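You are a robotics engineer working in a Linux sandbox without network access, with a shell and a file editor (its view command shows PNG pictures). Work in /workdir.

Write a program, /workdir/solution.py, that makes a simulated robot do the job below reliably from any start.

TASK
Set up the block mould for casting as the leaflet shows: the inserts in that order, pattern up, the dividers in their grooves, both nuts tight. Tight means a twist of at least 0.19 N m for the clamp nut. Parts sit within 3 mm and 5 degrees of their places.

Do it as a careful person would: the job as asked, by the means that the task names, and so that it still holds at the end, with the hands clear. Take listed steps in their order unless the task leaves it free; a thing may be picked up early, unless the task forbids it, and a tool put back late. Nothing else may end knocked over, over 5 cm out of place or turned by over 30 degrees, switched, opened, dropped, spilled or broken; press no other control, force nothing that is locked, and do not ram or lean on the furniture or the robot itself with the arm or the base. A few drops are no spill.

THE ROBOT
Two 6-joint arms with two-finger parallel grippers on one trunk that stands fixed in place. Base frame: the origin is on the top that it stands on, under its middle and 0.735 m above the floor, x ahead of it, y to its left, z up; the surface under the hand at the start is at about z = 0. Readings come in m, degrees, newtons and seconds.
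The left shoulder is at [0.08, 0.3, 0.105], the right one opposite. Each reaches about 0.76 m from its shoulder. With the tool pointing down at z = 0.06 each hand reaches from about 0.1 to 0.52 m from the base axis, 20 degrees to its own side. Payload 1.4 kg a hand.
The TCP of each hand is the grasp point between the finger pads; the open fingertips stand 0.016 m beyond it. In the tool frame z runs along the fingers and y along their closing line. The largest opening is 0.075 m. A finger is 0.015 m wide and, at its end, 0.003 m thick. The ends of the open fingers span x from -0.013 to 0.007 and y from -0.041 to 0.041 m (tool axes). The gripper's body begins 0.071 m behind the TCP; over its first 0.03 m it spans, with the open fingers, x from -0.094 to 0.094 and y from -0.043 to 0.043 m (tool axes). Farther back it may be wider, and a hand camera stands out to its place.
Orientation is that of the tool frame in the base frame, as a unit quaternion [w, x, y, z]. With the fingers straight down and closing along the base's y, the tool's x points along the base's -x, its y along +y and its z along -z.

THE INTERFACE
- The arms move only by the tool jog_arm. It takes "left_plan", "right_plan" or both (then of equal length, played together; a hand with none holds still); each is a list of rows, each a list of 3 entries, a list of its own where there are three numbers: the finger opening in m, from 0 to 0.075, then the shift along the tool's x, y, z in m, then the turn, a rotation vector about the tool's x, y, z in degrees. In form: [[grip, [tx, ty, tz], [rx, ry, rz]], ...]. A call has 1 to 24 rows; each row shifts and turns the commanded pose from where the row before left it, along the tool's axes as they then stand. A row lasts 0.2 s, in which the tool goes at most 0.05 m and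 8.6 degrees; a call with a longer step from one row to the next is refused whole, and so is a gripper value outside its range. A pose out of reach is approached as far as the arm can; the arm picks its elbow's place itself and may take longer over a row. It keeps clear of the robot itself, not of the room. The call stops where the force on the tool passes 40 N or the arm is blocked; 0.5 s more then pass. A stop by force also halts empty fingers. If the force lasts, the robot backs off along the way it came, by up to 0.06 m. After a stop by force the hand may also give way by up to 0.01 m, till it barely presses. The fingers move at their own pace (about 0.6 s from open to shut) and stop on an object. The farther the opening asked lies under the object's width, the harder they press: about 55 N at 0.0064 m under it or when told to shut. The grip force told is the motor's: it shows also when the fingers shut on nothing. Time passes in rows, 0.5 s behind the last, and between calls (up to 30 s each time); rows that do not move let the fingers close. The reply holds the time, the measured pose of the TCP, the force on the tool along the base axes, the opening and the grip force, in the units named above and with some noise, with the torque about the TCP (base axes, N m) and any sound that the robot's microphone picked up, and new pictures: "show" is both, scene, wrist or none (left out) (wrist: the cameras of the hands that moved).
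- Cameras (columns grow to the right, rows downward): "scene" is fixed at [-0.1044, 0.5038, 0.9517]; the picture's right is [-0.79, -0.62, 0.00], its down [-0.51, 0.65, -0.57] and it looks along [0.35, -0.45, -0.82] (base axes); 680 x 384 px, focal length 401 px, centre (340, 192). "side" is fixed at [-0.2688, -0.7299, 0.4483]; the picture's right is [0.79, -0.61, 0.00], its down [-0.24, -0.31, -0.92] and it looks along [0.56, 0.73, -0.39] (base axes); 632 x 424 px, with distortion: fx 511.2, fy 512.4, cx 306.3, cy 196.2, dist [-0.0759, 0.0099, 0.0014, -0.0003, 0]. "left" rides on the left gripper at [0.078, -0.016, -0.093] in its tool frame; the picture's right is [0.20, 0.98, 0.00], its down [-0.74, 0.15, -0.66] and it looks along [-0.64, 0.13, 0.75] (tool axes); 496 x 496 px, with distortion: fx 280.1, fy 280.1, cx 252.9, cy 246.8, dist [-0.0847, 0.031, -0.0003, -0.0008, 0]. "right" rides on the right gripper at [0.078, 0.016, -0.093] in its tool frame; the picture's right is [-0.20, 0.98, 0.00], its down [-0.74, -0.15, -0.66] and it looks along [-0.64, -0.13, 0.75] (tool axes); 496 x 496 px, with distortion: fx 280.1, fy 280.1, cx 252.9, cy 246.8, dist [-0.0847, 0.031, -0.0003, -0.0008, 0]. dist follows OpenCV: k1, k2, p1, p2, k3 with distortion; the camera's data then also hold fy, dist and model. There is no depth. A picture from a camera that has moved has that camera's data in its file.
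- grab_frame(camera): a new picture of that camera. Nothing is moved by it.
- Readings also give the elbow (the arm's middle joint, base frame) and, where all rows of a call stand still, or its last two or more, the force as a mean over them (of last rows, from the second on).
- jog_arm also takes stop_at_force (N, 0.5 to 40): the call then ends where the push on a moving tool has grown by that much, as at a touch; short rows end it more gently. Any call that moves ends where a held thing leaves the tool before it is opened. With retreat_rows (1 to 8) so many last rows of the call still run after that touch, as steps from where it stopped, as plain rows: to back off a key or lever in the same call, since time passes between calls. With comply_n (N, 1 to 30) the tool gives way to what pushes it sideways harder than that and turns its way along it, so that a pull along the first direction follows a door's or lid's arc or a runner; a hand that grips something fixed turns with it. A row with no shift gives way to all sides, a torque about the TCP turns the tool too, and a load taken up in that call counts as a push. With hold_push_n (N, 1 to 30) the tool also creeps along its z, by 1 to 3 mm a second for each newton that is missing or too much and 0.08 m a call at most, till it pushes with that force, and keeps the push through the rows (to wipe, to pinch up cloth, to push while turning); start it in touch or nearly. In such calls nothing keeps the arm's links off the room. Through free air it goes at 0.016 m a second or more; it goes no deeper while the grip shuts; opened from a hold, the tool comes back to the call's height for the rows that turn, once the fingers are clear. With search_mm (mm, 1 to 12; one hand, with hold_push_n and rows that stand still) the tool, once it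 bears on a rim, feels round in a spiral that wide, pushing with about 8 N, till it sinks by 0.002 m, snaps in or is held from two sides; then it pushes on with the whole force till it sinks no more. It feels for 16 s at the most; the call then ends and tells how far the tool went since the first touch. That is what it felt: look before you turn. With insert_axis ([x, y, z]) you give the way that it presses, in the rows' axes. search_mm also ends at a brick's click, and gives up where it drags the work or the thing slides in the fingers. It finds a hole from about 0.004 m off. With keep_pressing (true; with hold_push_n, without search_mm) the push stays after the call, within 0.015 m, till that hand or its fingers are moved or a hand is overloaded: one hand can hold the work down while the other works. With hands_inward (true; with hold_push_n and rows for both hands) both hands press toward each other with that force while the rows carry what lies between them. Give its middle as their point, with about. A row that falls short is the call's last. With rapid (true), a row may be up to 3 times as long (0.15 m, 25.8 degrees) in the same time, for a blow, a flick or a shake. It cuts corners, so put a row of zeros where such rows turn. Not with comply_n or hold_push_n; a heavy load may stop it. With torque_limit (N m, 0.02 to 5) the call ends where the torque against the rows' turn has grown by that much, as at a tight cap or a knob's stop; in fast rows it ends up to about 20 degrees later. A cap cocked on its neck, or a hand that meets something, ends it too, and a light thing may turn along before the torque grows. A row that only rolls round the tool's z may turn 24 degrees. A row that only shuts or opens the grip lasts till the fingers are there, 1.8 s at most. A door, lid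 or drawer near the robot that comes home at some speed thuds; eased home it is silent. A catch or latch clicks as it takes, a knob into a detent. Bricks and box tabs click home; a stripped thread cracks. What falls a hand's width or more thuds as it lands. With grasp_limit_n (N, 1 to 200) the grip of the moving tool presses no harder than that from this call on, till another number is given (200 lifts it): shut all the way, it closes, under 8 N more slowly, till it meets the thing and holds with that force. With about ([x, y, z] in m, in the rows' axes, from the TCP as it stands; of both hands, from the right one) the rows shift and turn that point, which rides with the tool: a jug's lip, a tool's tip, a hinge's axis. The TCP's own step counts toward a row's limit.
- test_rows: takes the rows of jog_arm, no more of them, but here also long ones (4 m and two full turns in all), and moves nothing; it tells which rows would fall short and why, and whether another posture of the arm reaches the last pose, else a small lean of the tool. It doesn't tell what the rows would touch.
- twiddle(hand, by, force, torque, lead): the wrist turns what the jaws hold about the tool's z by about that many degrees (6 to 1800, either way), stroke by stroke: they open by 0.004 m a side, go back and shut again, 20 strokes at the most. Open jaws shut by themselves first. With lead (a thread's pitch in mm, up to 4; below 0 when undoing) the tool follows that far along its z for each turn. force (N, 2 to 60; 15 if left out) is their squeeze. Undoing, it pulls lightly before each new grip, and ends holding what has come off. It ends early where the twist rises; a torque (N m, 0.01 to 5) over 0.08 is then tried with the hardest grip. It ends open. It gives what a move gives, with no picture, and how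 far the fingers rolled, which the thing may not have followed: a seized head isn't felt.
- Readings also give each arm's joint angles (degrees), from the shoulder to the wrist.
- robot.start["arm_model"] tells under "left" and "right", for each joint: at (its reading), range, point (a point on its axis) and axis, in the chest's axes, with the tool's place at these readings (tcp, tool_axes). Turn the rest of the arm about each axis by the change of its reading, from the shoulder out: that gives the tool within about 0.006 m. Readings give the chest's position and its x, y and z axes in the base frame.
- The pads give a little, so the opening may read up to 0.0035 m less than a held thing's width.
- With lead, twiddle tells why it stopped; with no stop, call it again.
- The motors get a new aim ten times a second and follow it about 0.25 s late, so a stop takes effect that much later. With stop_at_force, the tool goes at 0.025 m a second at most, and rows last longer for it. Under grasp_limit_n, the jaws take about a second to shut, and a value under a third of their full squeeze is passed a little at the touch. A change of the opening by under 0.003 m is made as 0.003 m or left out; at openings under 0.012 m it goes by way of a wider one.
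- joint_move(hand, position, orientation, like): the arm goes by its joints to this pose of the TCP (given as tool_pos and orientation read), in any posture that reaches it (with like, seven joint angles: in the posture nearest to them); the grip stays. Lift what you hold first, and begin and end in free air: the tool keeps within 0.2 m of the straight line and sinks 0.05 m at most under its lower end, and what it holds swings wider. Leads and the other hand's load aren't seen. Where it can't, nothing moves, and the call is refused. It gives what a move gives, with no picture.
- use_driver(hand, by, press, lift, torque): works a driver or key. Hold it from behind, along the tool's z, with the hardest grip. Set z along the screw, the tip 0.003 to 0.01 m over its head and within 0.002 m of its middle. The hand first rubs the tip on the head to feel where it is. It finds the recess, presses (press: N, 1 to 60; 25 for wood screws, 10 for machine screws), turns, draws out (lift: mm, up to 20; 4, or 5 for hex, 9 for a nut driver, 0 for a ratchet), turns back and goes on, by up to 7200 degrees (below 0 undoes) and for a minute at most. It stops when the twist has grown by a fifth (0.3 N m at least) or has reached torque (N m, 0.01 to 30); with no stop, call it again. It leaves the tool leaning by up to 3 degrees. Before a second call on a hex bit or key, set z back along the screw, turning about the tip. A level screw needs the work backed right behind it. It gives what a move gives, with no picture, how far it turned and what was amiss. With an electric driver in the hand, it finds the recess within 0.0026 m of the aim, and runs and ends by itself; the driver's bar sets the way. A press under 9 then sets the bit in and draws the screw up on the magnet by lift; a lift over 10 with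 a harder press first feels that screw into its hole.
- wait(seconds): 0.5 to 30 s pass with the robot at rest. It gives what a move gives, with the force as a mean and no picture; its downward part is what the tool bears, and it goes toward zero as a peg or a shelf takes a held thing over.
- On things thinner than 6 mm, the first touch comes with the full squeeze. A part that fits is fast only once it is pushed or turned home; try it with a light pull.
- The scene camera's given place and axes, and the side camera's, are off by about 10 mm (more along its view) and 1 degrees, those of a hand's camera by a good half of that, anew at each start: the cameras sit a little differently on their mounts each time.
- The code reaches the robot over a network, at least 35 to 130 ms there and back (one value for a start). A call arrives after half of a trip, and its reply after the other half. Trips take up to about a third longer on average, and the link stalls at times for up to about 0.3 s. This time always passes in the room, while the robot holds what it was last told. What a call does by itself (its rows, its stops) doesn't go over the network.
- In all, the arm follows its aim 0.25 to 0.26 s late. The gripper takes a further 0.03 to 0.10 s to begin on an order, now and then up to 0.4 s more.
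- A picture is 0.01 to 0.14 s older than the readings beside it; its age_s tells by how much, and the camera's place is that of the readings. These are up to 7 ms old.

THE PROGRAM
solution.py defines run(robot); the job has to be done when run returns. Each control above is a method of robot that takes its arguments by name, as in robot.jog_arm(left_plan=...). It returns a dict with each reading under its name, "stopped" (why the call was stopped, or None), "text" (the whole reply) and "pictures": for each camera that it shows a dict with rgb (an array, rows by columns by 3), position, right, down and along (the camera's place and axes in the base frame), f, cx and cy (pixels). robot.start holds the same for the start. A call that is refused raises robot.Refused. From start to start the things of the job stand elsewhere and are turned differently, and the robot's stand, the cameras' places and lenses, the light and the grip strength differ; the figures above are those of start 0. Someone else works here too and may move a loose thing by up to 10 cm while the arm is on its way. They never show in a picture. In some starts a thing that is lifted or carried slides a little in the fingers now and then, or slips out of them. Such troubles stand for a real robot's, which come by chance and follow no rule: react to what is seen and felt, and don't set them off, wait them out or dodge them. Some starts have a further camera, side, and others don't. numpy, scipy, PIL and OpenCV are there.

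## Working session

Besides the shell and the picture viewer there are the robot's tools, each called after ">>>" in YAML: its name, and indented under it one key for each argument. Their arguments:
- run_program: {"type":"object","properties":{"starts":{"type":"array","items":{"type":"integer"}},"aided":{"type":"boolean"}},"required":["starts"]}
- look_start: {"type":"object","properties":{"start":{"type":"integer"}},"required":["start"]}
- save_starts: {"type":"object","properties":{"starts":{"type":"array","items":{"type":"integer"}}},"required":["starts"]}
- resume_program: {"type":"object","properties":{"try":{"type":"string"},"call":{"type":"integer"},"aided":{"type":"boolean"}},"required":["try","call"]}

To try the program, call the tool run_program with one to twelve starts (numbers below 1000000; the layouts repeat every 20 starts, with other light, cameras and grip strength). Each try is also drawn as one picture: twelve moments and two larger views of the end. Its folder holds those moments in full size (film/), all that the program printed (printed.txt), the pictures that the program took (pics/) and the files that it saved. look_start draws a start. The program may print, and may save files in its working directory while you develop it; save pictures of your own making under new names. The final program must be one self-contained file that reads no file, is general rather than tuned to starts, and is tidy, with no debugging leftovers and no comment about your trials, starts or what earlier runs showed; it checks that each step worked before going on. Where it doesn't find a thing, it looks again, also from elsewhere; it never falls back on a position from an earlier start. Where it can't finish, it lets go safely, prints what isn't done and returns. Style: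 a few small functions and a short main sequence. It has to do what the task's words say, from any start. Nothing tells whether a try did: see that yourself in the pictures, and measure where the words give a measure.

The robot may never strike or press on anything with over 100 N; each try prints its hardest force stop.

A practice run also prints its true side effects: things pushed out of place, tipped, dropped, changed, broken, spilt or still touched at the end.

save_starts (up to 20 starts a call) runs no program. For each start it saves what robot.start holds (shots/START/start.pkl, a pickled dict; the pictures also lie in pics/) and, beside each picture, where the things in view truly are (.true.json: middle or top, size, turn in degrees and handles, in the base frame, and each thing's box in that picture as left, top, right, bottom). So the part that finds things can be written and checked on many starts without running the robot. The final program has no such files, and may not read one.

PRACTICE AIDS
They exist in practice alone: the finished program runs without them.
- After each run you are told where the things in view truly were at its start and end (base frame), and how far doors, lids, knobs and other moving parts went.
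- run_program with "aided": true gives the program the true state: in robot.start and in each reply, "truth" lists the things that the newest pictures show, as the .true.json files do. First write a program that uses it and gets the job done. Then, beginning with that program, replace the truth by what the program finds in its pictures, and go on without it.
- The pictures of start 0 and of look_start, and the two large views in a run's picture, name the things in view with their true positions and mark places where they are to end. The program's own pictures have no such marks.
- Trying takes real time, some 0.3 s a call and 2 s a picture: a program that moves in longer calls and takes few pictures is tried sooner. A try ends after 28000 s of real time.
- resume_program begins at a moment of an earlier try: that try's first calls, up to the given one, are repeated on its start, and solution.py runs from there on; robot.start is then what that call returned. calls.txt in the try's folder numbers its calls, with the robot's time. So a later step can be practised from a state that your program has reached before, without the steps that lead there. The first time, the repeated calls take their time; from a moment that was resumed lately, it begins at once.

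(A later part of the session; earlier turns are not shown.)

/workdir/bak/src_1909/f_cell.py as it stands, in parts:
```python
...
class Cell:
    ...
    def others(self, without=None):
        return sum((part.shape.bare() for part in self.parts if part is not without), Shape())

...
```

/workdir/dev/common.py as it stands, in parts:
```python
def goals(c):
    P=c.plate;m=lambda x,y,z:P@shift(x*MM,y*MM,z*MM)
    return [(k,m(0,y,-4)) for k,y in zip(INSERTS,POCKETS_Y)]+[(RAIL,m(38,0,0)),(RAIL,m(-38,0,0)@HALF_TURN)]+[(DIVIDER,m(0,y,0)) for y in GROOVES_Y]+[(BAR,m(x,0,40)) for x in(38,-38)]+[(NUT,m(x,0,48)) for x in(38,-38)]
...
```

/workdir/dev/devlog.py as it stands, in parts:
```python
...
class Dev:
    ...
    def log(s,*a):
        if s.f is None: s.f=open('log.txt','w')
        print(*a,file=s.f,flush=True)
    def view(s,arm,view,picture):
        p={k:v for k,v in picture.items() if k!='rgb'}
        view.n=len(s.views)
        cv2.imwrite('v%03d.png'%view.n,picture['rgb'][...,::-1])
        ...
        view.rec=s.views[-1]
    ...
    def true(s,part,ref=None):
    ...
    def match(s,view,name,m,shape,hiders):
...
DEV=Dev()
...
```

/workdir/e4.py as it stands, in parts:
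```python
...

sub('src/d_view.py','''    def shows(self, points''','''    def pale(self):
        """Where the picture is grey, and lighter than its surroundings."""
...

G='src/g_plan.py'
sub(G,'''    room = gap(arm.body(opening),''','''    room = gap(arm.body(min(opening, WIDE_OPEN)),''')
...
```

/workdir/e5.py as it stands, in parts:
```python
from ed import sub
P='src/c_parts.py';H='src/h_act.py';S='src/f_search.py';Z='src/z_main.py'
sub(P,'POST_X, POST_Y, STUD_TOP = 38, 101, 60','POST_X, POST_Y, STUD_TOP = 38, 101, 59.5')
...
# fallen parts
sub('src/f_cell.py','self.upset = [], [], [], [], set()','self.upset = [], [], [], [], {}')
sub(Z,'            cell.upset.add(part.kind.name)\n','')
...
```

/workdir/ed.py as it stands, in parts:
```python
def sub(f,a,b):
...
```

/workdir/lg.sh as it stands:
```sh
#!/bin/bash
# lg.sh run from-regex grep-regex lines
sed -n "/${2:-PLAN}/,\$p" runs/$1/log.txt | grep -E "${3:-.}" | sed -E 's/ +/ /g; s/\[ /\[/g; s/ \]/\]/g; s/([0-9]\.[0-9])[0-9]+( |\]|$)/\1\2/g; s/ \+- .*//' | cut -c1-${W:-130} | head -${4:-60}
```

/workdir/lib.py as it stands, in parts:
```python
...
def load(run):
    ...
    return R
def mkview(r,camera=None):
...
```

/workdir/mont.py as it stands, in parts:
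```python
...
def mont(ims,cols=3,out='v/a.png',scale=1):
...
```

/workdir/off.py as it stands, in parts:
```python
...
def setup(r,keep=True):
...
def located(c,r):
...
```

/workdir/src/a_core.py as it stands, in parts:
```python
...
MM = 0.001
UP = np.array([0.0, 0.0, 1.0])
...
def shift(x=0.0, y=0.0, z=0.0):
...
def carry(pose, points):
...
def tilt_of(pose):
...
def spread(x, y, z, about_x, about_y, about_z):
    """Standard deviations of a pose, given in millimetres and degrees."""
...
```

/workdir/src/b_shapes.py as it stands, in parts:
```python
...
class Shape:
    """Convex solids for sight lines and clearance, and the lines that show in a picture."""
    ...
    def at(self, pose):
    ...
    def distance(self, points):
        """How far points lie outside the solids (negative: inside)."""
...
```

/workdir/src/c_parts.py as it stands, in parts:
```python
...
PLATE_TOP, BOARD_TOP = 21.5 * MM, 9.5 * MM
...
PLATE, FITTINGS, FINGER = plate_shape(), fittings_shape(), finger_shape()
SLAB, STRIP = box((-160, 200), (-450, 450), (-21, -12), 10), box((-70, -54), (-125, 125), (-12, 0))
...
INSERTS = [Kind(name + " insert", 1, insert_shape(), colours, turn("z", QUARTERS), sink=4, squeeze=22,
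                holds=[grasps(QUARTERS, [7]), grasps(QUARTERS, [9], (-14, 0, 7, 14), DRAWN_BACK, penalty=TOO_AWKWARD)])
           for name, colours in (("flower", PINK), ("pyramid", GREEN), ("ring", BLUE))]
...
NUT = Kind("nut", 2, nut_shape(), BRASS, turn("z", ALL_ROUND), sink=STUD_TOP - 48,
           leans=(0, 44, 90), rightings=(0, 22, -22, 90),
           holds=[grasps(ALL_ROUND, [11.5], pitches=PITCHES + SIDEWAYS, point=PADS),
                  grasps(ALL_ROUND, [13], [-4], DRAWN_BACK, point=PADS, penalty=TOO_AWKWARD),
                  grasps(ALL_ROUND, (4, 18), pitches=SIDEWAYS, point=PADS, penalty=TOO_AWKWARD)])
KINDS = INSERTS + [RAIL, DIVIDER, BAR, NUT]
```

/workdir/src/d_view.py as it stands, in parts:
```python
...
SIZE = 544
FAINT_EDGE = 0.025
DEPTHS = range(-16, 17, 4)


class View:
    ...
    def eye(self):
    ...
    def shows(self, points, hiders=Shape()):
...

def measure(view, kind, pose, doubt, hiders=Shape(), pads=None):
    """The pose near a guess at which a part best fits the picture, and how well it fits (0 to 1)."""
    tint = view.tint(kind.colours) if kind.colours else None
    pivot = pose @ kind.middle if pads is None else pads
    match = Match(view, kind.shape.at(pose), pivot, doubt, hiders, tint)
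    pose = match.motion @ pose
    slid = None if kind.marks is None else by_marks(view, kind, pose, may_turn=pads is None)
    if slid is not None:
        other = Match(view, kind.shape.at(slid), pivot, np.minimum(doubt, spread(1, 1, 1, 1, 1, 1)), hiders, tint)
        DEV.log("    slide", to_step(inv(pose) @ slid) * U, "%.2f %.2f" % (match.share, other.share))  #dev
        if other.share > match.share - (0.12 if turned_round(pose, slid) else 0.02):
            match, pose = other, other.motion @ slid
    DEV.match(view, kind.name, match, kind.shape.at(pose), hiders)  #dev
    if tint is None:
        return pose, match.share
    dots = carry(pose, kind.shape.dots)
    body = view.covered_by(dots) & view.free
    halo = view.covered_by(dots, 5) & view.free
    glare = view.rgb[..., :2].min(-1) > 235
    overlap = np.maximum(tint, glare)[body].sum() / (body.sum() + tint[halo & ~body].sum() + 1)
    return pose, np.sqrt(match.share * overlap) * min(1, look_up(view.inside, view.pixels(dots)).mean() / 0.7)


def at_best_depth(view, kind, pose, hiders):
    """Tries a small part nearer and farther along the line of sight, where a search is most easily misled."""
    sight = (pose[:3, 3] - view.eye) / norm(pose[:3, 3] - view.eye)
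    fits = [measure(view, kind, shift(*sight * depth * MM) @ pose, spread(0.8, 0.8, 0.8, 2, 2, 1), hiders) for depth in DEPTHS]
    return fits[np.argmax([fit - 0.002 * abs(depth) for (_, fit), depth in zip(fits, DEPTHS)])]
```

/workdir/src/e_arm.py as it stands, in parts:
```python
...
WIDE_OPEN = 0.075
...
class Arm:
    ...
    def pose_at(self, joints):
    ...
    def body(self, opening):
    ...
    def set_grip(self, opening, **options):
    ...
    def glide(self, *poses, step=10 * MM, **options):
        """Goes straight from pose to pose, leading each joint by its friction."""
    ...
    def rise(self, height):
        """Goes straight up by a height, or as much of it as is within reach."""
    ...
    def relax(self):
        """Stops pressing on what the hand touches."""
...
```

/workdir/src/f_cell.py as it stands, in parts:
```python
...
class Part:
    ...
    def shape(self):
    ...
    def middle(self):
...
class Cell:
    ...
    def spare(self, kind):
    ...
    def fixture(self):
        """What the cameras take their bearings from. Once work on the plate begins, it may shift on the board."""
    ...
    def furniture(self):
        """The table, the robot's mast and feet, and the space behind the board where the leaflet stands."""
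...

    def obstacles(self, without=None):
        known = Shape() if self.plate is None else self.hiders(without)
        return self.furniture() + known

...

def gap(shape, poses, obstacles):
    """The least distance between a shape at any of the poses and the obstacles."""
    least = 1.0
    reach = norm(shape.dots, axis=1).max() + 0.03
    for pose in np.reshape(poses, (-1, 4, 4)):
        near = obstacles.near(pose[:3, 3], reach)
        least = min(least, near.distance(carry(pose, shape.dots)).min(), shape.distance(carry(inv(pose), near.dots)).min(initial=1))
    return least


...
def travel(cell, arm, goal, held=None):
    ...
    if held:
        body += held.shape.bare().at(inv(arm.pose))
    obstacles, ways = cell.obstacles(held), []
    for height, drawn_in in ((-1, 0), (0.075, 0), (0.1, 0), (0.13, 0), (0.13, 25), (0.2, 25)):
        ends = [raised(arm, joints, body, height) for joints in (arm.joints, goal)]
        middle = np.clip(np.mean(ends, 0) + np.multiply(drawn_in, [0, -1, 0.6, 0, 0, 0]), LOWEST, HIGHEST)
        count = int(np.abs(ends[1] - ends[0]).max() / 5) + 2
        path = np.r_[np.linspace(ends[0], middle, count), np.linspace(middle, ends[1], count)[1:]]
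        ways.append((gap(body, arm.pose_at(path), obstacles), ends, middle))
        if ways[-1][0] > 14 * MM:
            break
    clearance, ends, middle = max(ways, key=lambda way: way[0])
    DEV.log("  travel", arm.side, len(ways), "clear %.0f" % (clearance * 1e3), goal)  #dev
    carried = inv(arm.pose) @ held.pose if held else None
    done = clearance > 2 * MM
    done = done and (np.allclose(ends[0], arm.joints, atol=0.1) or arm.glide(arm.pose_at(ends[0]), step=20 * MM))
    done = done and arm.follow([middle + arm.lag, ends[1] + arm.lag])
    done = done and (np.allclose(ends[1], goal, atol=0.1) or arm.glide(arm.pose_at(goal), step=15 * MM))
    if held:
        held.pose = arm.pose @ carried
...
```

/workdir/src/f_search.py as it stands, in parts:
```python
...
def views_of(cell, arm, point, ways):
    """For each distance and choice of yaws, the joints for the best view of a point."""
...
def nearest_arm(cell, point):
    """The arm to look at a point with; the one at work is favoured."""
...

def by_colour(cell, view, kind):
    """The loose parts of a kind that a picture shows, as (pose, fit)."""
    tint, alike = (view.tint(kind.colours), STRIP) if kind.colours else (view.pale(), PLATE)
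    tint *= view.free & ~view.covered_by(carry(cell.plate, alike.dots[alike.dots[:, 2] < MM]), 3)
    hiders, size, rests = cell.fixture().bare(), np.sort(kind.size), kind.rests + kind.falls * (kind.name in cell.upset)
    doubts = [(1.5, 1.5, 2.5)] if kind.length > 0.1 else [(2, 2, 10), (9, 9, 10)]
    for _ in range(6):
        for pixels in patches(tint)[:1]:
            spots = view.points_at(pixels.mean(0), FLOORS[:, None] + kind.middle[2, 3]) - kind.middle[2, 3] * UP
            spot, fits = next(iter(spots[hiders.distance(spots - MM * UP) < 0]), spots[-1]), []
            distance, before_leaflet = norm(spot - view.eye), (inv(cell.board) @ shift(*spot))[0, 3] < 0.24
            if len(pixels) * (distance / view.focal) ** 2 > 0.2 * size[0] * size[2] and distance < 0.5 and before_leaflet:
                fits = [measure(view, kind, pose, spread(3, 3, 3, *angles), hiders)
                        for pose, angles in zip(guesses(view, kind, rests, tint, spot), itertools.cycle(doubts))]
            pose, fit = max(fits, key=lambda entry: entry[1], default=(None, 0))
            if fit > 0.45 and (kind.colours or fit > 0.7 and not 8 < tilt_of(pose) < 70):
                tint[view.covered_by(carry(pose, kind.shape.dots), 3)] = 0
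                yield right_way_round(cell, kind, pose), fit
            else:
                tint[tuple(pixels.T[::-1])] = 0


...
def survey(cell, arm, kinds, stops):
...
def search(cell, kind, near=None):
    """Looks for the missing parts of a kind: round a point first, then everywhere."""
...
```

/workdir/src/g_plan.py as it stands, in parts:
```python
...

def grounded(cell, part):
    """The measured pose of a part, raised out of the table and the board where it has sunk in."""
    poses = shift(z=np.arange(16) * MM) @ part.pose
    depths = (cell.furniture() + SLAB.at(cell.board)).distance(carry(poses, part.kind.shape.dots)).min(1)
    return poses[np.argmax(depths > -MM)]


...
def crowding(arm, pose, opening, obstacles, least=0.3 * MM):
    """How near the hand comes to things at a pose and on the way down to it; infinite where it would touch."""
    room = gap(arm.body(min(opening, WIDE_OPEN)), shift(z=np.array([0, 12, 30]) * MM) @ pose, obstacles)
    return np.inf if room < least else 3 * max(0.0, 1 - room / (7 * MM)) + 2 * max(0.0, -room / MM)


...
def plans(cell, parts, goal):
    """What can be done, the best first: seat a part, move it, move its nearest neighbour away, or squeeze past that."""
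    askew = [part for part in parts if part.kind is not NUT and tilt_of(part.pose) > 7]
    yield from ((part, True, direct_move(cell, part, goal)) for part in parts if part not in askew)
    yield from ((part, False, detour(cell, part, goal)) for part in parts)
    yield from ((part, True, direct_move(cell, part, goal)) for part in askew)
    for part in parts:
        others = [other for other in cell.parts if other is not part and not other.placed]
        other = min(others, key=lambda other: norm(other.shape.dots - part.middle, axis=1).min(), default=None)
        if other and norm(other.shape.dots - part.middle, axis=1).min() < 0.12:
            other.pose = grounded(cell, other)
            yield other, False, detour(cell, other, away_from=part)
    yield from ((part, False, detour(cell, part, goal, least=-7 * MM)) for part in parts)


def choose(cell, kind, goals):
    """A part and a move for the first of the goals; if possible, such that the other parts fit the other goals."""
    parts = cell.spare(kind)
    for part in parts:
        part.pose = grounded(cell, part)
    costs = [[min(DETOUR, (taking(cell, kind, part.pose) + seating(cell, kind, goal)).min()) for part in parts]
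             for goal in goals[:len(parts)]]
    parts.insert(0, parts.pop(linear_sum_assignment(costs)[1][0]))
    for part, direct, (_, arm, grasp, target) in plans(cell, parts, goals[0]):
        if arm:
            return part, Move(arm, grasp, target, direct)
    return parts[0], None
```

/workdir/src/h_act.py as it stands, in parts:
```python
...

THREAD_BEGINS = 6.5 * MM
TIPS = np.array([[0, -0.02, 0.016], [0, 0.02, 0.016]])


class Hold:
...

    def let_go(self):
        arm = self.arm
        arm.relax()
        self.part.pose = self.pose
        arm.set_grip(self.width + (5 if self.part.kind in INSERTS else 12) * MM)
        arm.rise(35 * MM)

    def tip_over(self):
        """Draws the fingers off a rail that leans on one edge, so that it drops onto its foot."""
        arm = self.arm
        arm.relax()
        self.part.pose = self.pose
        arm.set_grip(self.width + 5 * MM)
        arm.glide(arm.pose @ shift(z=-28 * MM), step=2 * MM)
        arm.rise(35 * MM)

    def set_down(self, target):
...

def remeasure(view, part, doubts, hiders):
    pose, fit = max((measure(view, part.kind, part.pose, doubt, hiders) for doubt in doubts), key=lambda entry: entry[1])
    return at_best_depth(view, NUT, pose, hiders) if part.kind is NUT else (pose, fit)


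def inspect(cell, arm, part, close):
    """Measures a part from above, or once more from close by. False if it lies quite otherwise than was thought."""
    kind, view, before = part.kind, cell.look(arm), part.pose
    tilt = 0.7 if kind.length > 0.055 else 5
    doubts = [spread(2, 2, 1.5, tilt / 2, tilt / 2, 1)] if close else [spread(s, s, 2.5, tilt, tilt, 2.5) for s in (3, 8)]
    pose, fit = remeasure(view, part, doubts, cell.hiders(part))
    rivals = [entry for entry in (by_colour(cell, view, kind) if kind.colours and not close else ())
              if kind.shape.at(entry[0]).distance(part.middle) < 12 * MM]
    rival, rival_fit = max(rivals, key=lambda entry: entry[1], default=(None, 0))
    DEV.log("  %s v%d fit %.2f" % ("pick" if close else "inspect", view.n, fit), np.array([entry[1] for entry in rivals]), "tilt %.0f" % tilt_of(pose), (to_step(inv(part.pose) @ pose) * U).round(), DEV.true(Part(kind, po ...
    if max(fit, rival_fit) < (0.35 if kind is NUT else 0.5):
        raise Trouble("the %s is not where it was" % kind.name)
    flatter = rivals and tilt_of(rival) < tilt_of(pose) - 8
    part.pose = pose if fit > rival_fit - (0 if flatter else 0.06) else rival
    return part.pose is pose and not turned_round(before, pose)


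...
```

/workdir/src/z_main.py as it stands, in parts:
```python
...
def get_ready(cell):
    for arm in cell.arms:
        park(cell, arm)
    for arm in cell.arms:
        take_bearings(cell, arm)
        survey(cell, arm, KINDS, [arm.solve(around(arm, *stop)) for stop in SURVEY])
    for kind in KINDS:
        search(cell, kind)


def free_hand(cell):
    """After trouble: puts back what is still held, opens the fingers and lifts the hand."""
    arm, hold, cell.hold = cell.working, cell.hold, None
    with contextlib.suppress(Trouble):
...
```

View /workdir/v/a.png

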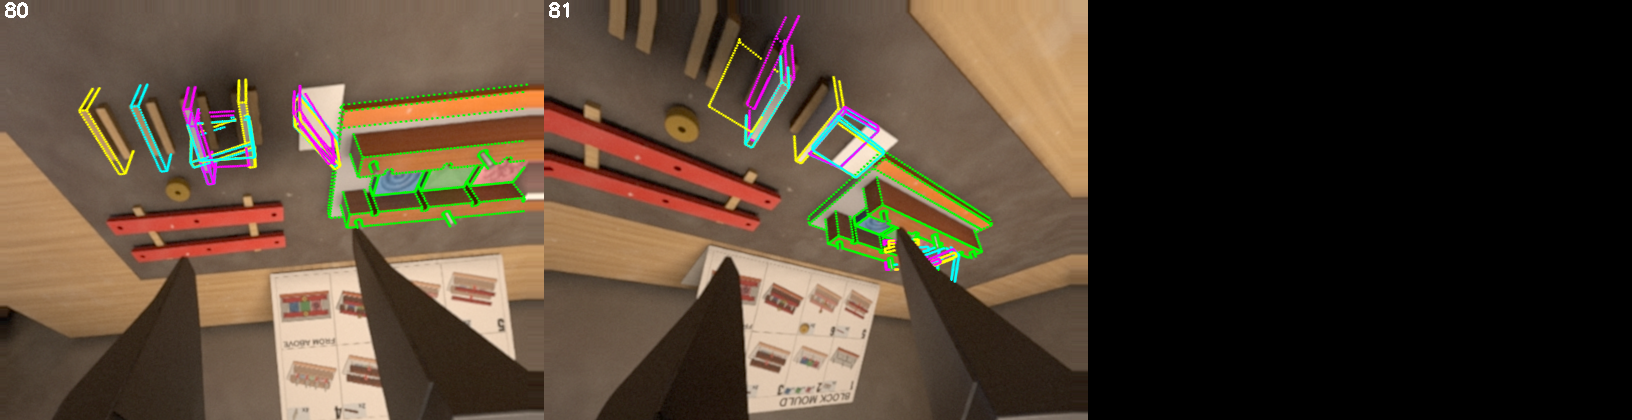

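```bash
cd /workdir && python3 - <<'E'
import glob,re,numpy as np
rows=[]
for f in sorted(glob.glob('runs/02[6-9]*/log.txt')+glob.glob('runs/03*/log.txt')):
    for l in open(f):
        m=re.match(r'KNOWN (.*?) (-?[\d.]+) tilt (\d+) TRUE \[(.*?)\] tilt (\d+)',l)
        if m:
            e=np.array(m[4].split(),float);rows.append((f.split('/')[1],m[1],float(m[2]),int(m[3]),np.linalg.norm(e[:2]),int(m[5])))
print(len(rows))
for r in rows:
    if r[2]<0.5 or r[4]>12: print(*r[:4],'%.0f'%r[4],r[5])
E
sed -n 1,200p off.py | head -50; cat lib.py | head -40
```

```text
780
028_start24 clamp bar 0.73 4 44 0
028_start24 nut 0.64 4 16 0
028_start25 divider 0.49 0 15 0
028_start25 pyramid insert 0.81 13 12 11
028_start29 nut 0.73 12 18 15
028_start30 flower insert 0.71 1 13 0
028_start33 divider 0.63 0 21 0
028_start34 nut 0.74 3 14 0
028_start34 nut 0.74 49 16 46
028_start39 rail 0.39 1 40 0
028_start40 clamp bar 0.8 1 15 0
028_start40 clamp bar 0.73 2 15 0
028_start40 nut 0.69 10 31 14
029_start34 nut 0.73 2 16 0
029_start34 nut 0.74 49 13 46
029_start42 nut 0.44 0 3 0
029_start44 nut 0.65 5 17 0
029_start46 rail 0.39 1 54 0
029_start47 clamp bar 0.81 0 12 0
029_start52 nut 0.77 48 13 47
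029_start59 rail 0.39 1 65 0
030_start24 nut 0.61 4 17 0
030_start42 nut 0.42 0 3 0
030_start46 rail 0.4 2 42 0
030_start52 nut 0.76 47 13 47
030_start68 nut 0.5 89 15 90
030_start69 nut 0.71 14 14 15
031_start24 nut 0.67 4 16 0
031_start42 nut 0.44 0 2 0
031_start46 rail 0.33 1 676 0
031_start47 clamp bar 0.82 0 12 0
031_start47 nut 0.76 45 13 43
031_start52 nut 0.76 48 14 47
031_start60 clamp bar 0.81 2 16 0
031_start60 nut 0.69 8 33 14
031_start68 nut 0.48 49 19 90
032_start46 rail 0.34 2 51 0
032_start52 nut 0.78 47 14 47
032_start68 clamp bar 0.83 1 13 0
032_start68 nut 0.47 7 38 15
032_start74 nut 0.74 3 16 0
032_start74 nut 0.75 47 13 46
from lib import *
import re
DEV.quiet=True
out=[]
DEV.log=lambda *a:out.append(' '.join(str(x) for x in a))
def setup(r,keep=True):
    c=Cell.__new__(Cell);c.plate=c.board=r['plate'];c.parts=[];c.phantoms=[];c.stands=[];c.upset={};DEV.cell=c;DEV.truth=r['truth'];DEV.base=r['base']
    for k,p,pl in r['parts'] if keep else (): c.parts.append(Part(KINDS[k],p));c.parts[-1].placed=pl
    return c
def located(c,r):
    v=mkview(r)
    if look_up(v.inside, v.pixels(carry(c.plate, PLATE.dots))).mean() > 0.3:
        m=Match(v,c.fixture(),r['pose'],spread(3,3,3,1,1,1),c.loose())
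        if m.share>.5 and m.count>80 and m.doubt[:3].max()<1.5*MM: v.move(inv(m.motion))
    return v
import glob,pickle,time,sys,os
for _f in sorted(glob.glob('/workdir/src/[a-y]_*.py')): exec(compile(open(_f).read(),_f,'exec'))
from mont import mont
np.set_printoptions(precision=2,suppress=True,linewidth=150)
def cam_of(p):
    T=shift(*p['position']);T[:3,:3]=Rotation.from_matrix(np.array([p['right'],p['down'],p['along']]).T).as_matrix();return T
def tool_of(r,s):
    T=shift(*r[s+'_tool_pos']);T[:3,:3]=Rotation.from_quat(np.roll(r[s+'_orientation'],-1)).as_matrix();return T
def oldviews(path):
    log=pickle.load(open(path,'rb'));out=[];last=None
    for s,r in log:
        if 'left_tool_pos' in r: last=r
        if 'taken' in r:
            p=r['pictures'][s];T=tool_of(last,s)
            v=View(p,cam_of(p),hand_shape(last[s+'_width']).at(T));v.tool=T;v.side=s;v.w=last[s+'_width'];v.truth=r.get('truth');v.reading=last
            out.append(v)
    return out
def draw(v,shapes,hiders=Shape(),z=2,gamma=.7,crop=None):
    im=(255*(v.rgb[...,::-1].clip(0,255)/255)**gamma).astype(np.uint8)
    im=cv2.resize(im,None,fx=z,fy=z,interpolation=cv2.INTER_CUBIC)
    allp=[]
    for k,s in enumerate(shapes):
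        L=v.lines(s,hiders)
        if len(L)==0: continue
        P=(v.pixels(L.mean(1))+.5)*z-.5;allp.append(P)
        for p in P: cv2.circle(im,tuple(int(x) for x in np.rint(p*8)),6,[(0,255,0),(255,255,0),(0,255,255),(255,0,255)][k%4],-1,cv2.LINE_AA,3)
    if crop and allp:
        c=(allp[0].min(0)+allp[0].max(0))/2;h=crop*z//2
        x,y=np.clip(c-h,0,SIZE*z-2*h).astype(int);im=im[y:y+2*h,x:x+2*h]
    return im
exec(open('/workdir/dev/devlog.py').read())
def load(run):
    R=pickle.load(open(f'runs/{run}/views.pkl','rb'))
    for r in R: r['run']=run
    return R
def mkview(r,camera=None):
    p=dict(r['picture']);p['rgb']=cv2.imread('runs/%s/v%03d.png'%(r['run'],r['n']))[...,::-1].copy()
    cam=r['camera'] if camera is None else camera
    pose=cam@inv(r['camera'])@r['pose']
    v=View(p,cam,hand_shape(r['opening']).at(pose),r.get('grey',0.));v.pose=pose;v.rec=r;v.n=r['n']
```

```bash
cd /workdir && cat > t16.py <<'E'
from off import *
run=sys.argv[1];R=load(run);ims=[]
for n in sys.argv[2:]:
    r=R[int(n)];v=mkview(r)
    z=3
    im=cv2.resize((255*(v.rgb[...,::-1].clip(0,255)/255)**.7).astype(np.uint8),None,fx=z,fy=z,interpolation=cv2.INTER_CUBIC)
    ms=[m for m in r['matches'] if m[0]=='nut' and len(m[1])]
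    c=np.median([m[1].mean(0) for m in ms],0)*z if ms else np.array([800,500])
    h=210;x,y=np.clip(c-h,0,SIZE*z-2*h).astype(int);im=im[y:y+2*h,x:x+2*h].copy()
    cv2.putText(im,n,(4,16),0,.6,(255,255,255),2);ims.append(im)
mont(ims,4)
E
python3 t16.py 032_start68 154 157 158 162 166 167 172 173; for r in 030 031; do W=170 ./lg.sh ${r}_start68 'KNOWN' '^ *(PLAN nut|TROUBLE|RESULT nut|CHECKPOINT 1[2-5])' 50; done
```

```text
TROUBLE dev drop TRUE [7.9 -6. -33.2] tilt 0 dyaw 0.7
TROUBLE dev drop TRUE [0.6 -6.6 -44.6] tilt 0 dyaw 2.5
TROUBLE the rail is not in the fingers TRUE [-1.9 -6.9 1.4] tilt 0 dyaw 0.5
TROUBLE the way is not clear TRUE [-1.2 15.6 -120.8] tilt 0 dyaw 12.2
TROUBLE the way is not clear TRUE [20.5 -7.9 -99.9] tilt 90 dyaw 1.3
TROUBLE the way is not clear TRUE [7.6 -3.6 -25.7] tilt 90 dyaw 157.2
TROUBLE the way is not clear TRUE [28.9 7.9 -76.6] tilt 90 dyaw -12.3
TROUBLE the rail is not in the fingers TRUE [20.4 -2.1 -35.9] tilt 90 dyaw 179.9
TROUBLE the way is not clear TRUE [-1.6 -3.6 -93.1] tilt 90 dyaw -139.9
PLAN nut (True, 'right', array([2.78, 4.81, 19.01, 144.97, 83.7 , -26.8]), array([369.62, 71.19, 69.5 , 0. , 0. , 166.9]))
RESULT nut v127 0.5 0.6 proud -1.2 [-0.1 -1.1 -1.5 -1.5 0.1 -0.] TRUE [0. 0. -0.] tilt 0
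CHECKPOINT 12 nut call 547 t 1059.2
PLAN nut (False, 'right', array([-6.09, 1.63, 24.89, 150.09, -19.76, 83.2]), array([343.26, -232.46, 12.5 , -23.35, 12.97, 120.1]))
PLAN nut (False, 'right', array([-8.65, 2.32, 8.85, 80.75, -10.63, 145.6]), array([341.89, -116.77, 22.6 , -92.05, 51.11, 92.0]))
PLAN nut (False, 'left', array([-7.41, 0. , 17.19, 149.23, -0. , 100.6]), array([205.15, 184.25, 12.5 , -6.13, 21.43, 31.5]))
TROUBLE the nut is not where it was TRUE [0.5 0.2 -0.2] tilt 90
PLAN nut (False, 'right', array([-5.42, 0. , 19.11, 162.47, -0. , 77.4]), array([206.71, 125.77, 12.5 , -0.37, 22. , 1.8]))
TROUBLE the nut is not where it was TRUE [0.6 0.3 -0.7] tilt 90
PLAN nut (False, 'right', array([-7.41, 0. , 17.19, 149.23, -0. , 100.6]), array([206.71, 125.77, 12.5 , -0.37, 22. , 1.8]))
TROUBLE the nut is not where it was TRUE [2. -0. 0.4] tilt 90
PLAN nut (False, 'left', array([-7.41, 0. , 17.19, 149.23, -0. , 100.6]), array([205.15, 184.25, 12.5 , -6.13, 21.43, 31.5]))
TROUBLE the nut is not where it was TRUE [0.9 0.4 -0.8] tilt 90
PLAN nut (False, 'right', array([-7.41, 0. , 17.19, 149.23, -0. , 100.6]), array([206.71, 125.77, 12.5 , -0.37, 22. , 1.8]))
TROUBLE the nut is not where it was TRUE [1. 1.2 1.5] tilt 90
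PLAN nut (False, 'left', array([-5.42, 0. , 19.11, 162.47, -0. , 77.4]), array([279.72, 425.39, 12.5 , -17.63, 17.05, 90.6]))
TROUBLE the nut is not where it was TRUE [0.5 0.3 -0.2] tilt 90
PLAN nut (False, 'right', array([-7.41, 0. , 17.19, 149.23, -0. , 100.6]), array([206.71, 125.77, 12.5 , -0.37, 22. , 1.8]))
PLAN nut (True, 'left', array([1.77, -1.77, 20.5 , -166.3 , 68.88, 0.]), array([293.66, 68.65, 69.5 , 0. , 0. , 76.9]))
```

View /workdir/v/a.png

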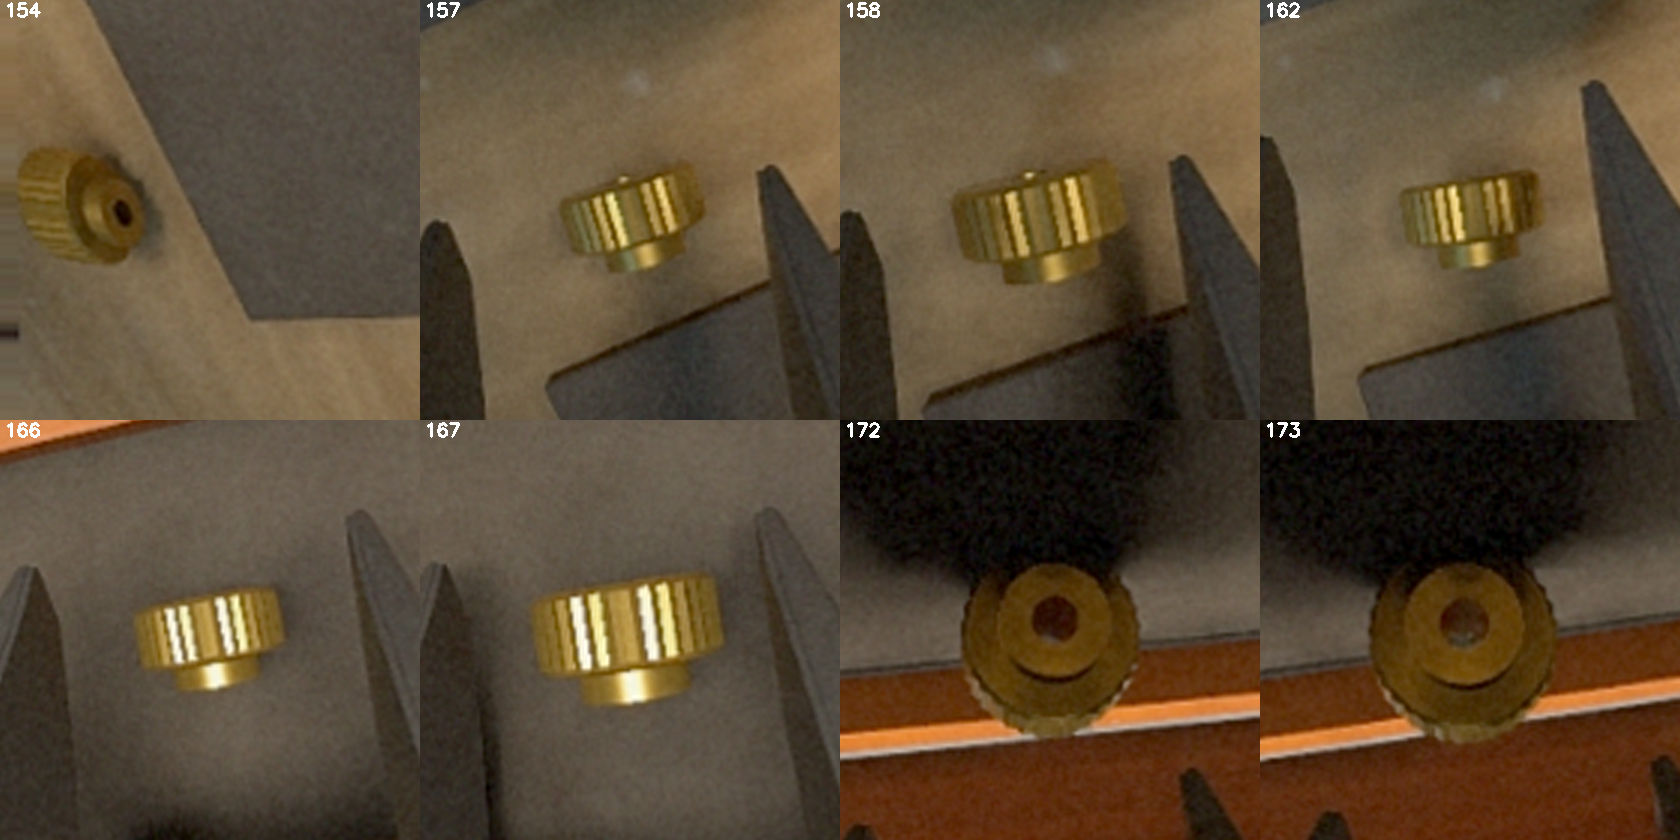

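```bash
cd /workdir && python3 ov.py 032_start73 3 1 0 85 86 87 88 89 90; W=170 ./lg.sh 032_start73 'pick v85' '^ *(down|held|travel|v8[789])' 30
```

```text
 held fit 0.7 0.7 v86 b0/2 0 [-0.3 0.0 -0.7 0.0 0.4 -0.3] TRUE [-5. 6.6 11.1] tilt 90 dyaw 108.2
 travel left 6 clear 4 [-87.9 32.6 105.0 37.9 -67.0 0.0]
 down 0 [5.8 4.1 12.5 2.2 0.6 -0.7] [-0.5, 0.4, 2.2]
 down 0 [4.9 5.1 12.0 2.6 1.0 -0.7] [-0.7, 0.4, 3.7]
 down 1 [3.6 5.9 10.3 3.3 1.7 -1.1] [-0.3, 0.8, 4.1]
 down 2 [2.1 7.3 10.0 3.6 2.5 -1.2] [-1.6, 0.0, 4.4]
 down 3 [1.2 7.6 10.2 3.5 3.0 -1.2] [-1.2, 0.3, 5.7]
 travel left 6 clear -9 [-58.1 2.6 87.6 71.2 -0.5 -2.2]
 travel left 6 clear -9 [-67. 6.7 83.4 76.8 -11.3 -50.4]
 travel left 6 clear -9 [-49.1 16.9 70.1 83.4 13.2 65.6]
 travel left 6 clear -9 [-63.4 8.8 89.0 68.7 -0.6 -4.4]
 travel left 6 clear -9 [-49.2 9.7 71.8 72.4 -1.8 -4.3]
 travel left 6 clear -9 [-62.6 -4.3 99.7 77.5 9.0 65.8]
 travel left 6 clear -9 [-51.1 -0.8 98.3 77.0 -10.4 -82.3]
 travel left 6 clear -21 [-85.0 1.1 97.7 76.7 -9.0 -81.2]
 travel left 6 clear -9 [-27.9 -6.6 100.1 77.8 8.1 65.5]
 travel left 6 clear -9 [-23.6 6.1 89.7 68.8 -1.5 -4.4]
 travel left 6 clear -9 [-10.9 -3.5 98.7 77.2 -10.9 -82.0]
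 travel left 6 clear -9 [13.3 -8.9 100.1 78.2 8.6 66.9]
 travel left 6 clear -9 [-3.9 6.8 72.3 72.6 -2.0 -3.9]
 travel left 6 clear -9 [22.6 3.6 89.7 69.0 -0.6 -3.2]
 travel left 6 clear -9 [30.9 -5.5 98.6 77.0 -9.8 -80.1]
 travel left 6 clear -9 [56.1 -9.8 99.5 78.6 10.6 69.5]
 travel left 6 clear -9 [73.6 -5.7 98.0 76.5 -7.6 -77.5]
 travel left 6 clear -9 [98.8 -8.6 98.7 78.9 13.0 72.1]
 travel left 6 clear -9 [43.3 5.1 71.8 72.7 0.2 -2.3]
 travel left 6 clear -9 [70.1 3.2 88.9 69.1 2.0 -1.2]
 travel left 6 clear -9 [48.4 -5.8 90.6 74.7 1.9 -2.1]
 travel left 6 clear -9 [48.4 -5.8 90.6 74.7 1.9 -2.1]
 travel left 6 clear -9 [48.4 -5.8 90.6 74.7 1.9 -2.1]Traceback (most recent call last):
  File "/workdir/ov.py", line 5, in <module>
    r=R[int(n)];v=mkview(r)
      ~^^^^^^^^
IndexError: list index out of range
```

View /workdir/v/a.png

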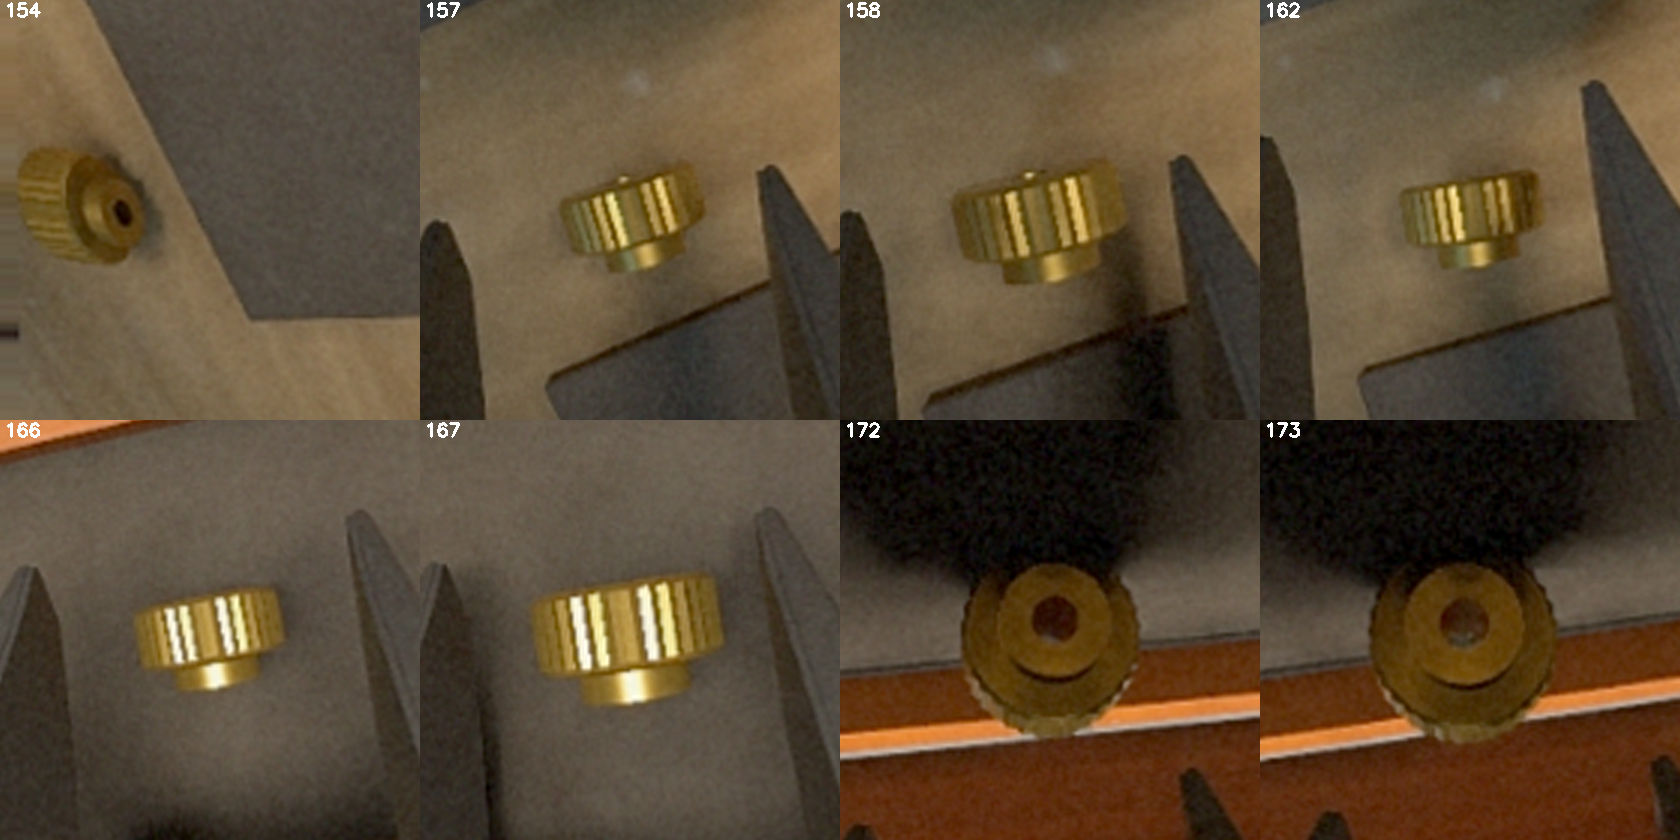

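```bash
cd /workdir && cp -r src bak/src_032 && cat > e6.py <<'E'
from ed import sub
# hold is forgotten once the part is let go
sub('src/h_act.py','''    def let_go(self):
        arm = self.arm
        arm.relax()
        self.part.pose = self.pose
        arm.set_grip(self.width + (5 if self.part.kind in INSERTS else 12) * MM)
        arm.rise(35 * MM)

    def tip_over(self):
        """Draws the fingers off a rail that leans on one edge, so that it drops onto its foot."""
        arm = self.arm
        arm.relax()
        self.part.pose = self.pose
        arm.set_grip(self.width + 5 * MM)
        arm.glide(arm.pose @ shift(z=-28 * MM), step=2 * MM)
        arm.rise(35 * MM)
''','''    def open_fingers(self, by):
        self.arm.relax()
        self.part.pose, self.cell.hold = self.pose, None
        self.arm.set_grip(self.width + by)

    def let_go(self):
        self.open_fingers((5 if self.part.kind in INSERTS else 12) * MM)
        self.arm.rise(35 * MM)

    def tip_over(self):
        """Draws the fingers level off a rail that leans on one edge; the upper one pulls it onto its foot."""
        self.open_fingers(5 * MM)
        back = -self.arm.pose[:2, 2] / norm(self.arm.pose[:2, 2])
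        self.arm.glide(*shift(*np.outer(back, [18 * MM, 36 * MM]), [-MM, 5 * MM]) @ self.arm.pose, step=2 * MM)
        self.arm.rise(35 * MM)
''')
# floor
sub('src/f_cell.py','''    def obstacles(self, without=None):''','''    def sunk(self, kind, pose):
        """How deep a part at a pose would reach into the board or the table."""
        dots = carry(pose, kind.shape.dots)
        over_board = SLAB.distance(carry(inv(self.board), dots) * [1, 1, 0] - 16 * MM * UP) < -2 * MM
        return max(0.0, (over_board * BOARD_TOP - dots[:, 2]).max())

    def obstacles(self, without=None):''')
sub('src/g_plan.py','''def grounded(cell, part):
    """The measured pose of a part, raised out of the table and the board where it has sunk in."""
    poses = shift(z=np.arange(16) * MM) @ part.pose
    depths = (cell.furniture() + SLAB.at(cell.board)).distance(carry(poses, part.kind.shape.dots)).min(1)
    return poses[np.argmax(depths > -MM)]
''','''def grounded(cell, part):
    """The measured pose of a part, raised out of the table and the board where it has sunk in."""
    return shift(z=max(0.0, cell.sunk(part.kind, part.pose) - MM)) @ part.pose
''')
sub('src/d_view.py','''

def at_best_depth(view, kind, pose, hiders):
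    """Tries a small part nearer and farther along the line of sight, where a search is most easily misled."""
    sight = (pose[:3, 3] - view.eye) / norm(pose[:3, 3] - view.eye)
    fits = [measure(view, kind, shift(*sight * depth * MM) @ pose, spread(0.8, 0.8, 0.8, 2, 2, 1), hiders) for depth in DEPTHS]
    return fits[np.argmax([fit - 0.002 * abs(depth) for (_, fit), depth in zip(fits, DEPTHS)])]
''','')
sub('src/d_view.py','DEPTHS = range(-16, 17, 4)\n','')
sub('src/h_act.py','THREAD_BEGINS = 6.5 * MM\n','THREAD_BEGINS = 6.5 * MM\nDEPTHS = range(-16, 17, 4)\n')
sub('src/h_act.py','''def remeasure(view, part, doubts, hiders):
    pose, fit = max((measure(view, part.kind, part.pose, doubt, hiders) for doubt in doubts), key=lambda entry: entry[1])
    return at_best_depth(view, NUT, pose, hiders) if part.kind is NUT else (pose, fit)
''','''def remeasure(cell, view, part, doubts):
    """A nut is also tried nearer and farther along the line of sight, where a search is most easily misled."""
    kind, hiders = part.kind, cell.hiders(part)
    pose, fit = max((measure(view, kind, part.pose, doubt, hiders) for doubt in doubts), key=lambda entry: entry[1])
    if kind is not NUT:
        return pose, fit
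    sight = (pose[:3, 3] - view.eye) / norm(pose[:3, 3] - view.eye)
    fits = [measure(view, kind, shift(*sight * depth * MM) @ pose, spread(0.8, 0.8, 0.8, 2, 2, 1), hiders) for depth in DEPTHS]
    unlikely = [0.002 * abs(depth) + 0.03 * max(0.0, cell.sunk(kind, pose) / MM - 4) for (pose, _), depth in zip(fits, DEPTHS)]
    return fits[np.argmax(np.subtract([fit for _, fit in fits], unlikely))]
''')
sub('src/h_act.py','remeasure(view, part, doubts, cell.hiders(part))','remeasure(cell, view, part, doubts)')
# dividers by colour
sub('src/d_view.py','''def measure(view, kind, pose, doubt, hiders=Shape(), pads=None):
    """The pose near a guess at which a part best fits the picture, and how well it fits (0 to 1)."""
    tint = view.tint(kind.colours) if kind.colours else None
''','''def measure(view, kind, pose, doubt, hiders=Shape(), pads=None, tint=None):
    """The pose near a guess at which a part best fits the picture, and how well it fits (0 to 1)."""
    tint = view.tint(kind.colours) if kind.colours else tint
''')
sub('src/f_search.py','''fits = [measure(view, kind, pose, spread(3, 3, 3, *angles), hiders)
''','''fits = [measure(view, kind, pose, spread(3, 3, 3, *angles), hiders, tint=tint)
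''')
sub('src/f_search.py','''            if fit > 0.45 and (kind.colours or fit > 0.7 and not 8 < tilt_of(pose) < 70):
''','''            if fit > 0.45 and (kind.colours or in_plain_sight(cell, view, kind, pose)):
''')
sub('src/f_search.py','''def by_colour(cell, view, kind):''','''def in_plain_sight(cell, view, kind, pose):
    """Whether a part that is known only by its paleness is hardly hidden, and is not a piece of the leaflet."""
    dots = carry(shift(z=7 * MM) @ pose, kind.shape.dots)
    return view.shows(dots, cell.fixture()).mean() > 0.75 and carry(inv(cell.board), dots)[:, 0].max() < 0.225


def by_colour(cell, view, kind):''')
# leaving a tight spot
sub('src/f_cell.py','''def gap(shape, poses, obstacles):
    """The least distance between a shape at any of the poses and the obstacles."""
    least = 1.0
    reach = norm(shape.dots, axis=1).max() + 0.03
    for pose in np.reshape(poses, (-1, 4, 4)):
        near = obstacles.near(pose[:3, 3], reach)
        least = min(least, near.distance(carry(pose, shape.dots)).min(), shape.distance(carry(inv(pose), near.dots)).min(initial=1))
    return least
''','''def gap(shape, pose, obstacles):
    """The least distance between a shape at a pose and the obstacles."""
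    near = obstacles.near(pose[:3, 3], norm(shape.dots, axis=1).max() + 0.03)
    return min(near.distance(carry(pose, shape.dots)).min(), shape.distance(carry(inv(pose), near.dots)).min(initial=1))


def gap_along(shape, poses, obstacles):
    """The least gap on a way. A tight spot at its start does not count if the way leads out of it."""
    gaps = np.array([gap(shape, pose, obstacles) for pose in poses])
    leaving = np.logical_and.accumulate((gaps < 3 * MM) & (gaps > gaps[0] - 2 * MM))
    return gaps[-1] if leaving.all() else min(gaps[~leaving].min(), 3 * MM if leaving.any() else 1.0)
''')
sub('src/f_cell.py','ways.append((gap(body, arm.pose_at(path), obstacles), ends, middle))','ways.append((gap_along(body, arm.pose_at(path), obstacles), ends, middle))')
sub('src/f_cell.py','clearance, ends, middle = max(ways, key=lambda way: way[0])','clearance, ends, middle = max(reversed(ways), key=lambda way: way[0])')
sub('src/g_plan.py','''    room = gap(arm.body(min(opening, WIDE_OPEN)), shift(z=np.array([0, 12, 30]) * MM) @ pose, obstacles)
''','''    body = arm.body(min(opening, WIDE_OPEN))
    room = min(gap(body, shift(z=height * MM) @ pose, obstacles) for height in (0, 12, 30))
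''')
# plans
sub('src/g_plan.py','''    askew = [part for part in parts if part.kind is not NUT and tilt_of(part.pose) > 7]
''','''    askew = [part for part in parts if tilt_of(part.pose) > (52 if part.kind is NUT else 7)]
''')
sub('src/g_plan.py','''    parts = cell.spare(kind)
    for part in parts:
        part.pose''','''    parts = cell.spare(kind)
    parts = [part for part in parts if PLATE.at(cell.plate).distance(part.middle * [1, 1, 0] + 15 * MM * UP) < 0] or parts
    for part in parts:
        part.pose''')
sub('src/g_plan.py','''"""A part and a move for the first of the goals; if possible, such that the other parts fit the other goals."""''','''"""A part and a move for the first goal, leaving the other parts fit for the others. What lies on the mould goes first."""''')
# second look
sub('src/z_main.py','''    for kind in KINDS:
        search(cell, kind)
''','''    for kind in KINDS:
        search(cell, kind)
    for part in sorted(cell.parts, key=lambda part: part.middle[1]):
        if part in cell.parts and part.fit < 0.76:
            arm = nearest_arm(cell, part.middle)
            survey(cell, arm, [part.kind], views_of(cell, arm, part.middle, [(0.23, (0, 30, -30, 60, -60))]))
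''')
E
python3 e6.py && grep -n "gap(" src/*.py && cat > t17.py <<'E'
from off import *
run=sys.argv[1];R=load(run)
for n in sys.argv[3:]:
    r=R[int(n)];c=setup(r);v=located(c,r);kind=eval(sys.argv[2]);c.upset[kind.name]=np.eye(4);c.arms=[]
    t=time.time()
    print(n,[('%.2f'%f,'tilt %.0f'%tilt_of(p),DEV.true(Part(kind,p))) for p,f in by_colour(c,v,kind)],'%.1fs'%(time.time()-t))
E
python3 t17.py 032_start46 DIVIDER 89 90 97 125 128 137 144 164 174; python3 t17.py 032_start71 DIVIDER 80 81;  python3 t17.py 032_start68 NUT 154 156 157 160 161 162 165 166 169 170 171 172 173
```

```text
src/f_cell.py:84:def gap(shape, pose, obstacles):
src/f_cell.py:92:    gaps = np.array([gap(shape, pose, obstacles) for pose in poses])
src/f_cell.py:160:            if arm.margin(arm.solve(pose)) > 0 and gap(body, pose, obstacles) > 20 * MM:
src/g_plan.py:26:    room = min(gap(body, shift(z=height * MM) @ pose, obstacles) for height in (0, 12, 30))
src/i_nut.py:15:        good = (strain(arm, hands, 25 * MM) < 1) & [gap(arm.body(NUT_OPENING), hand, obstacles) > MM for hand in hands]
89 [('0.66', 'tilt 3', 'TRUE [-28.5   2.9   3.7] tilt 0 dyaw -0.0')] 2.0s
90 [] 1.3s
97 [] 1.6s
125 [] 2.1s
128 [] 1.2s
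137 [('0.67', 'tilt 5', 'TRUE [ 1.7 -0.3 -9.5] tilt 117 dyaw -1.7')] 2.2s
144 [('0.67', 'tilt 8', 'TRUE [ 2.1  0.1 -9.4] tilt 117 dyaw -2.8')] 1.7s
164 [('0.58', 'tilt 3', 'TRUE [ 1.1 12.2 -9.3] tilt 117 dyaw 1.5')] 2.0s
174 [('0.93', 'tilt 89', 'TRUE [0.2 5.2 4.4] tilt 90 dyaw 7.6')] 1.7s
80 [('0.73', 'tilt 4', 'TRUE [-18.6   1.2   0. ] tilt 0 dyaw -0.3')] 2.0s
81 [('0.48', 'tilt 97', 'TRUE [-5.5 20.8 -4.6] tilt 90 dyaw 0.6')] 2.0s
154 [('0.74', 'tilt 35', 'TRUE [11.7  8.2  6.4] tilt 90')] 1.5s
156 [('0.66', 'tilt 89', 'TRUE [6.4 3.5 2.2] tilt 90')] 1.6s
157 [('0.74', 'tilt 88', 'TRUE [3.4 2.7 1.2] tilt 90')] 1.8s
160 [('0.59', 'tilt 70', 'TRUE [10.3  2.6  2.9] tilt 90')] 1.6s
161 [('0.81', 'tilt 91', 'TRUE [ 2.2  3.  -1.8] tilt 90')] 1.9s
162 [('0.85', 'tilt 89', 'TRUE [ 2.6  2.5 -1.3] tilt 90')] 1.7s
165 [('0.78', 'tilt 90', 'TRUE [-0.7  2.1  2.6] tilt 90')] 1.5s
166 [('0.60', 'tilt 4', 'TRUE [-4.1  1.1  4.4] tilt 90')] 1.7s
169 [('0.59', 'tilt 57', 'TRUE [-4.2  8.8  2.1] tilt 90')] 2.6s
170 [('0.68', 'tilt 65', 'TRUE [-4.7  1.6  1.1] tilt 90')] 1.9s
171 [('0.51', 'tilt 58', 'TRUE [7.  2.4 1.5] tilt 90')] 1.0s
172 [] 0.2s
173 [] 0.1s
```

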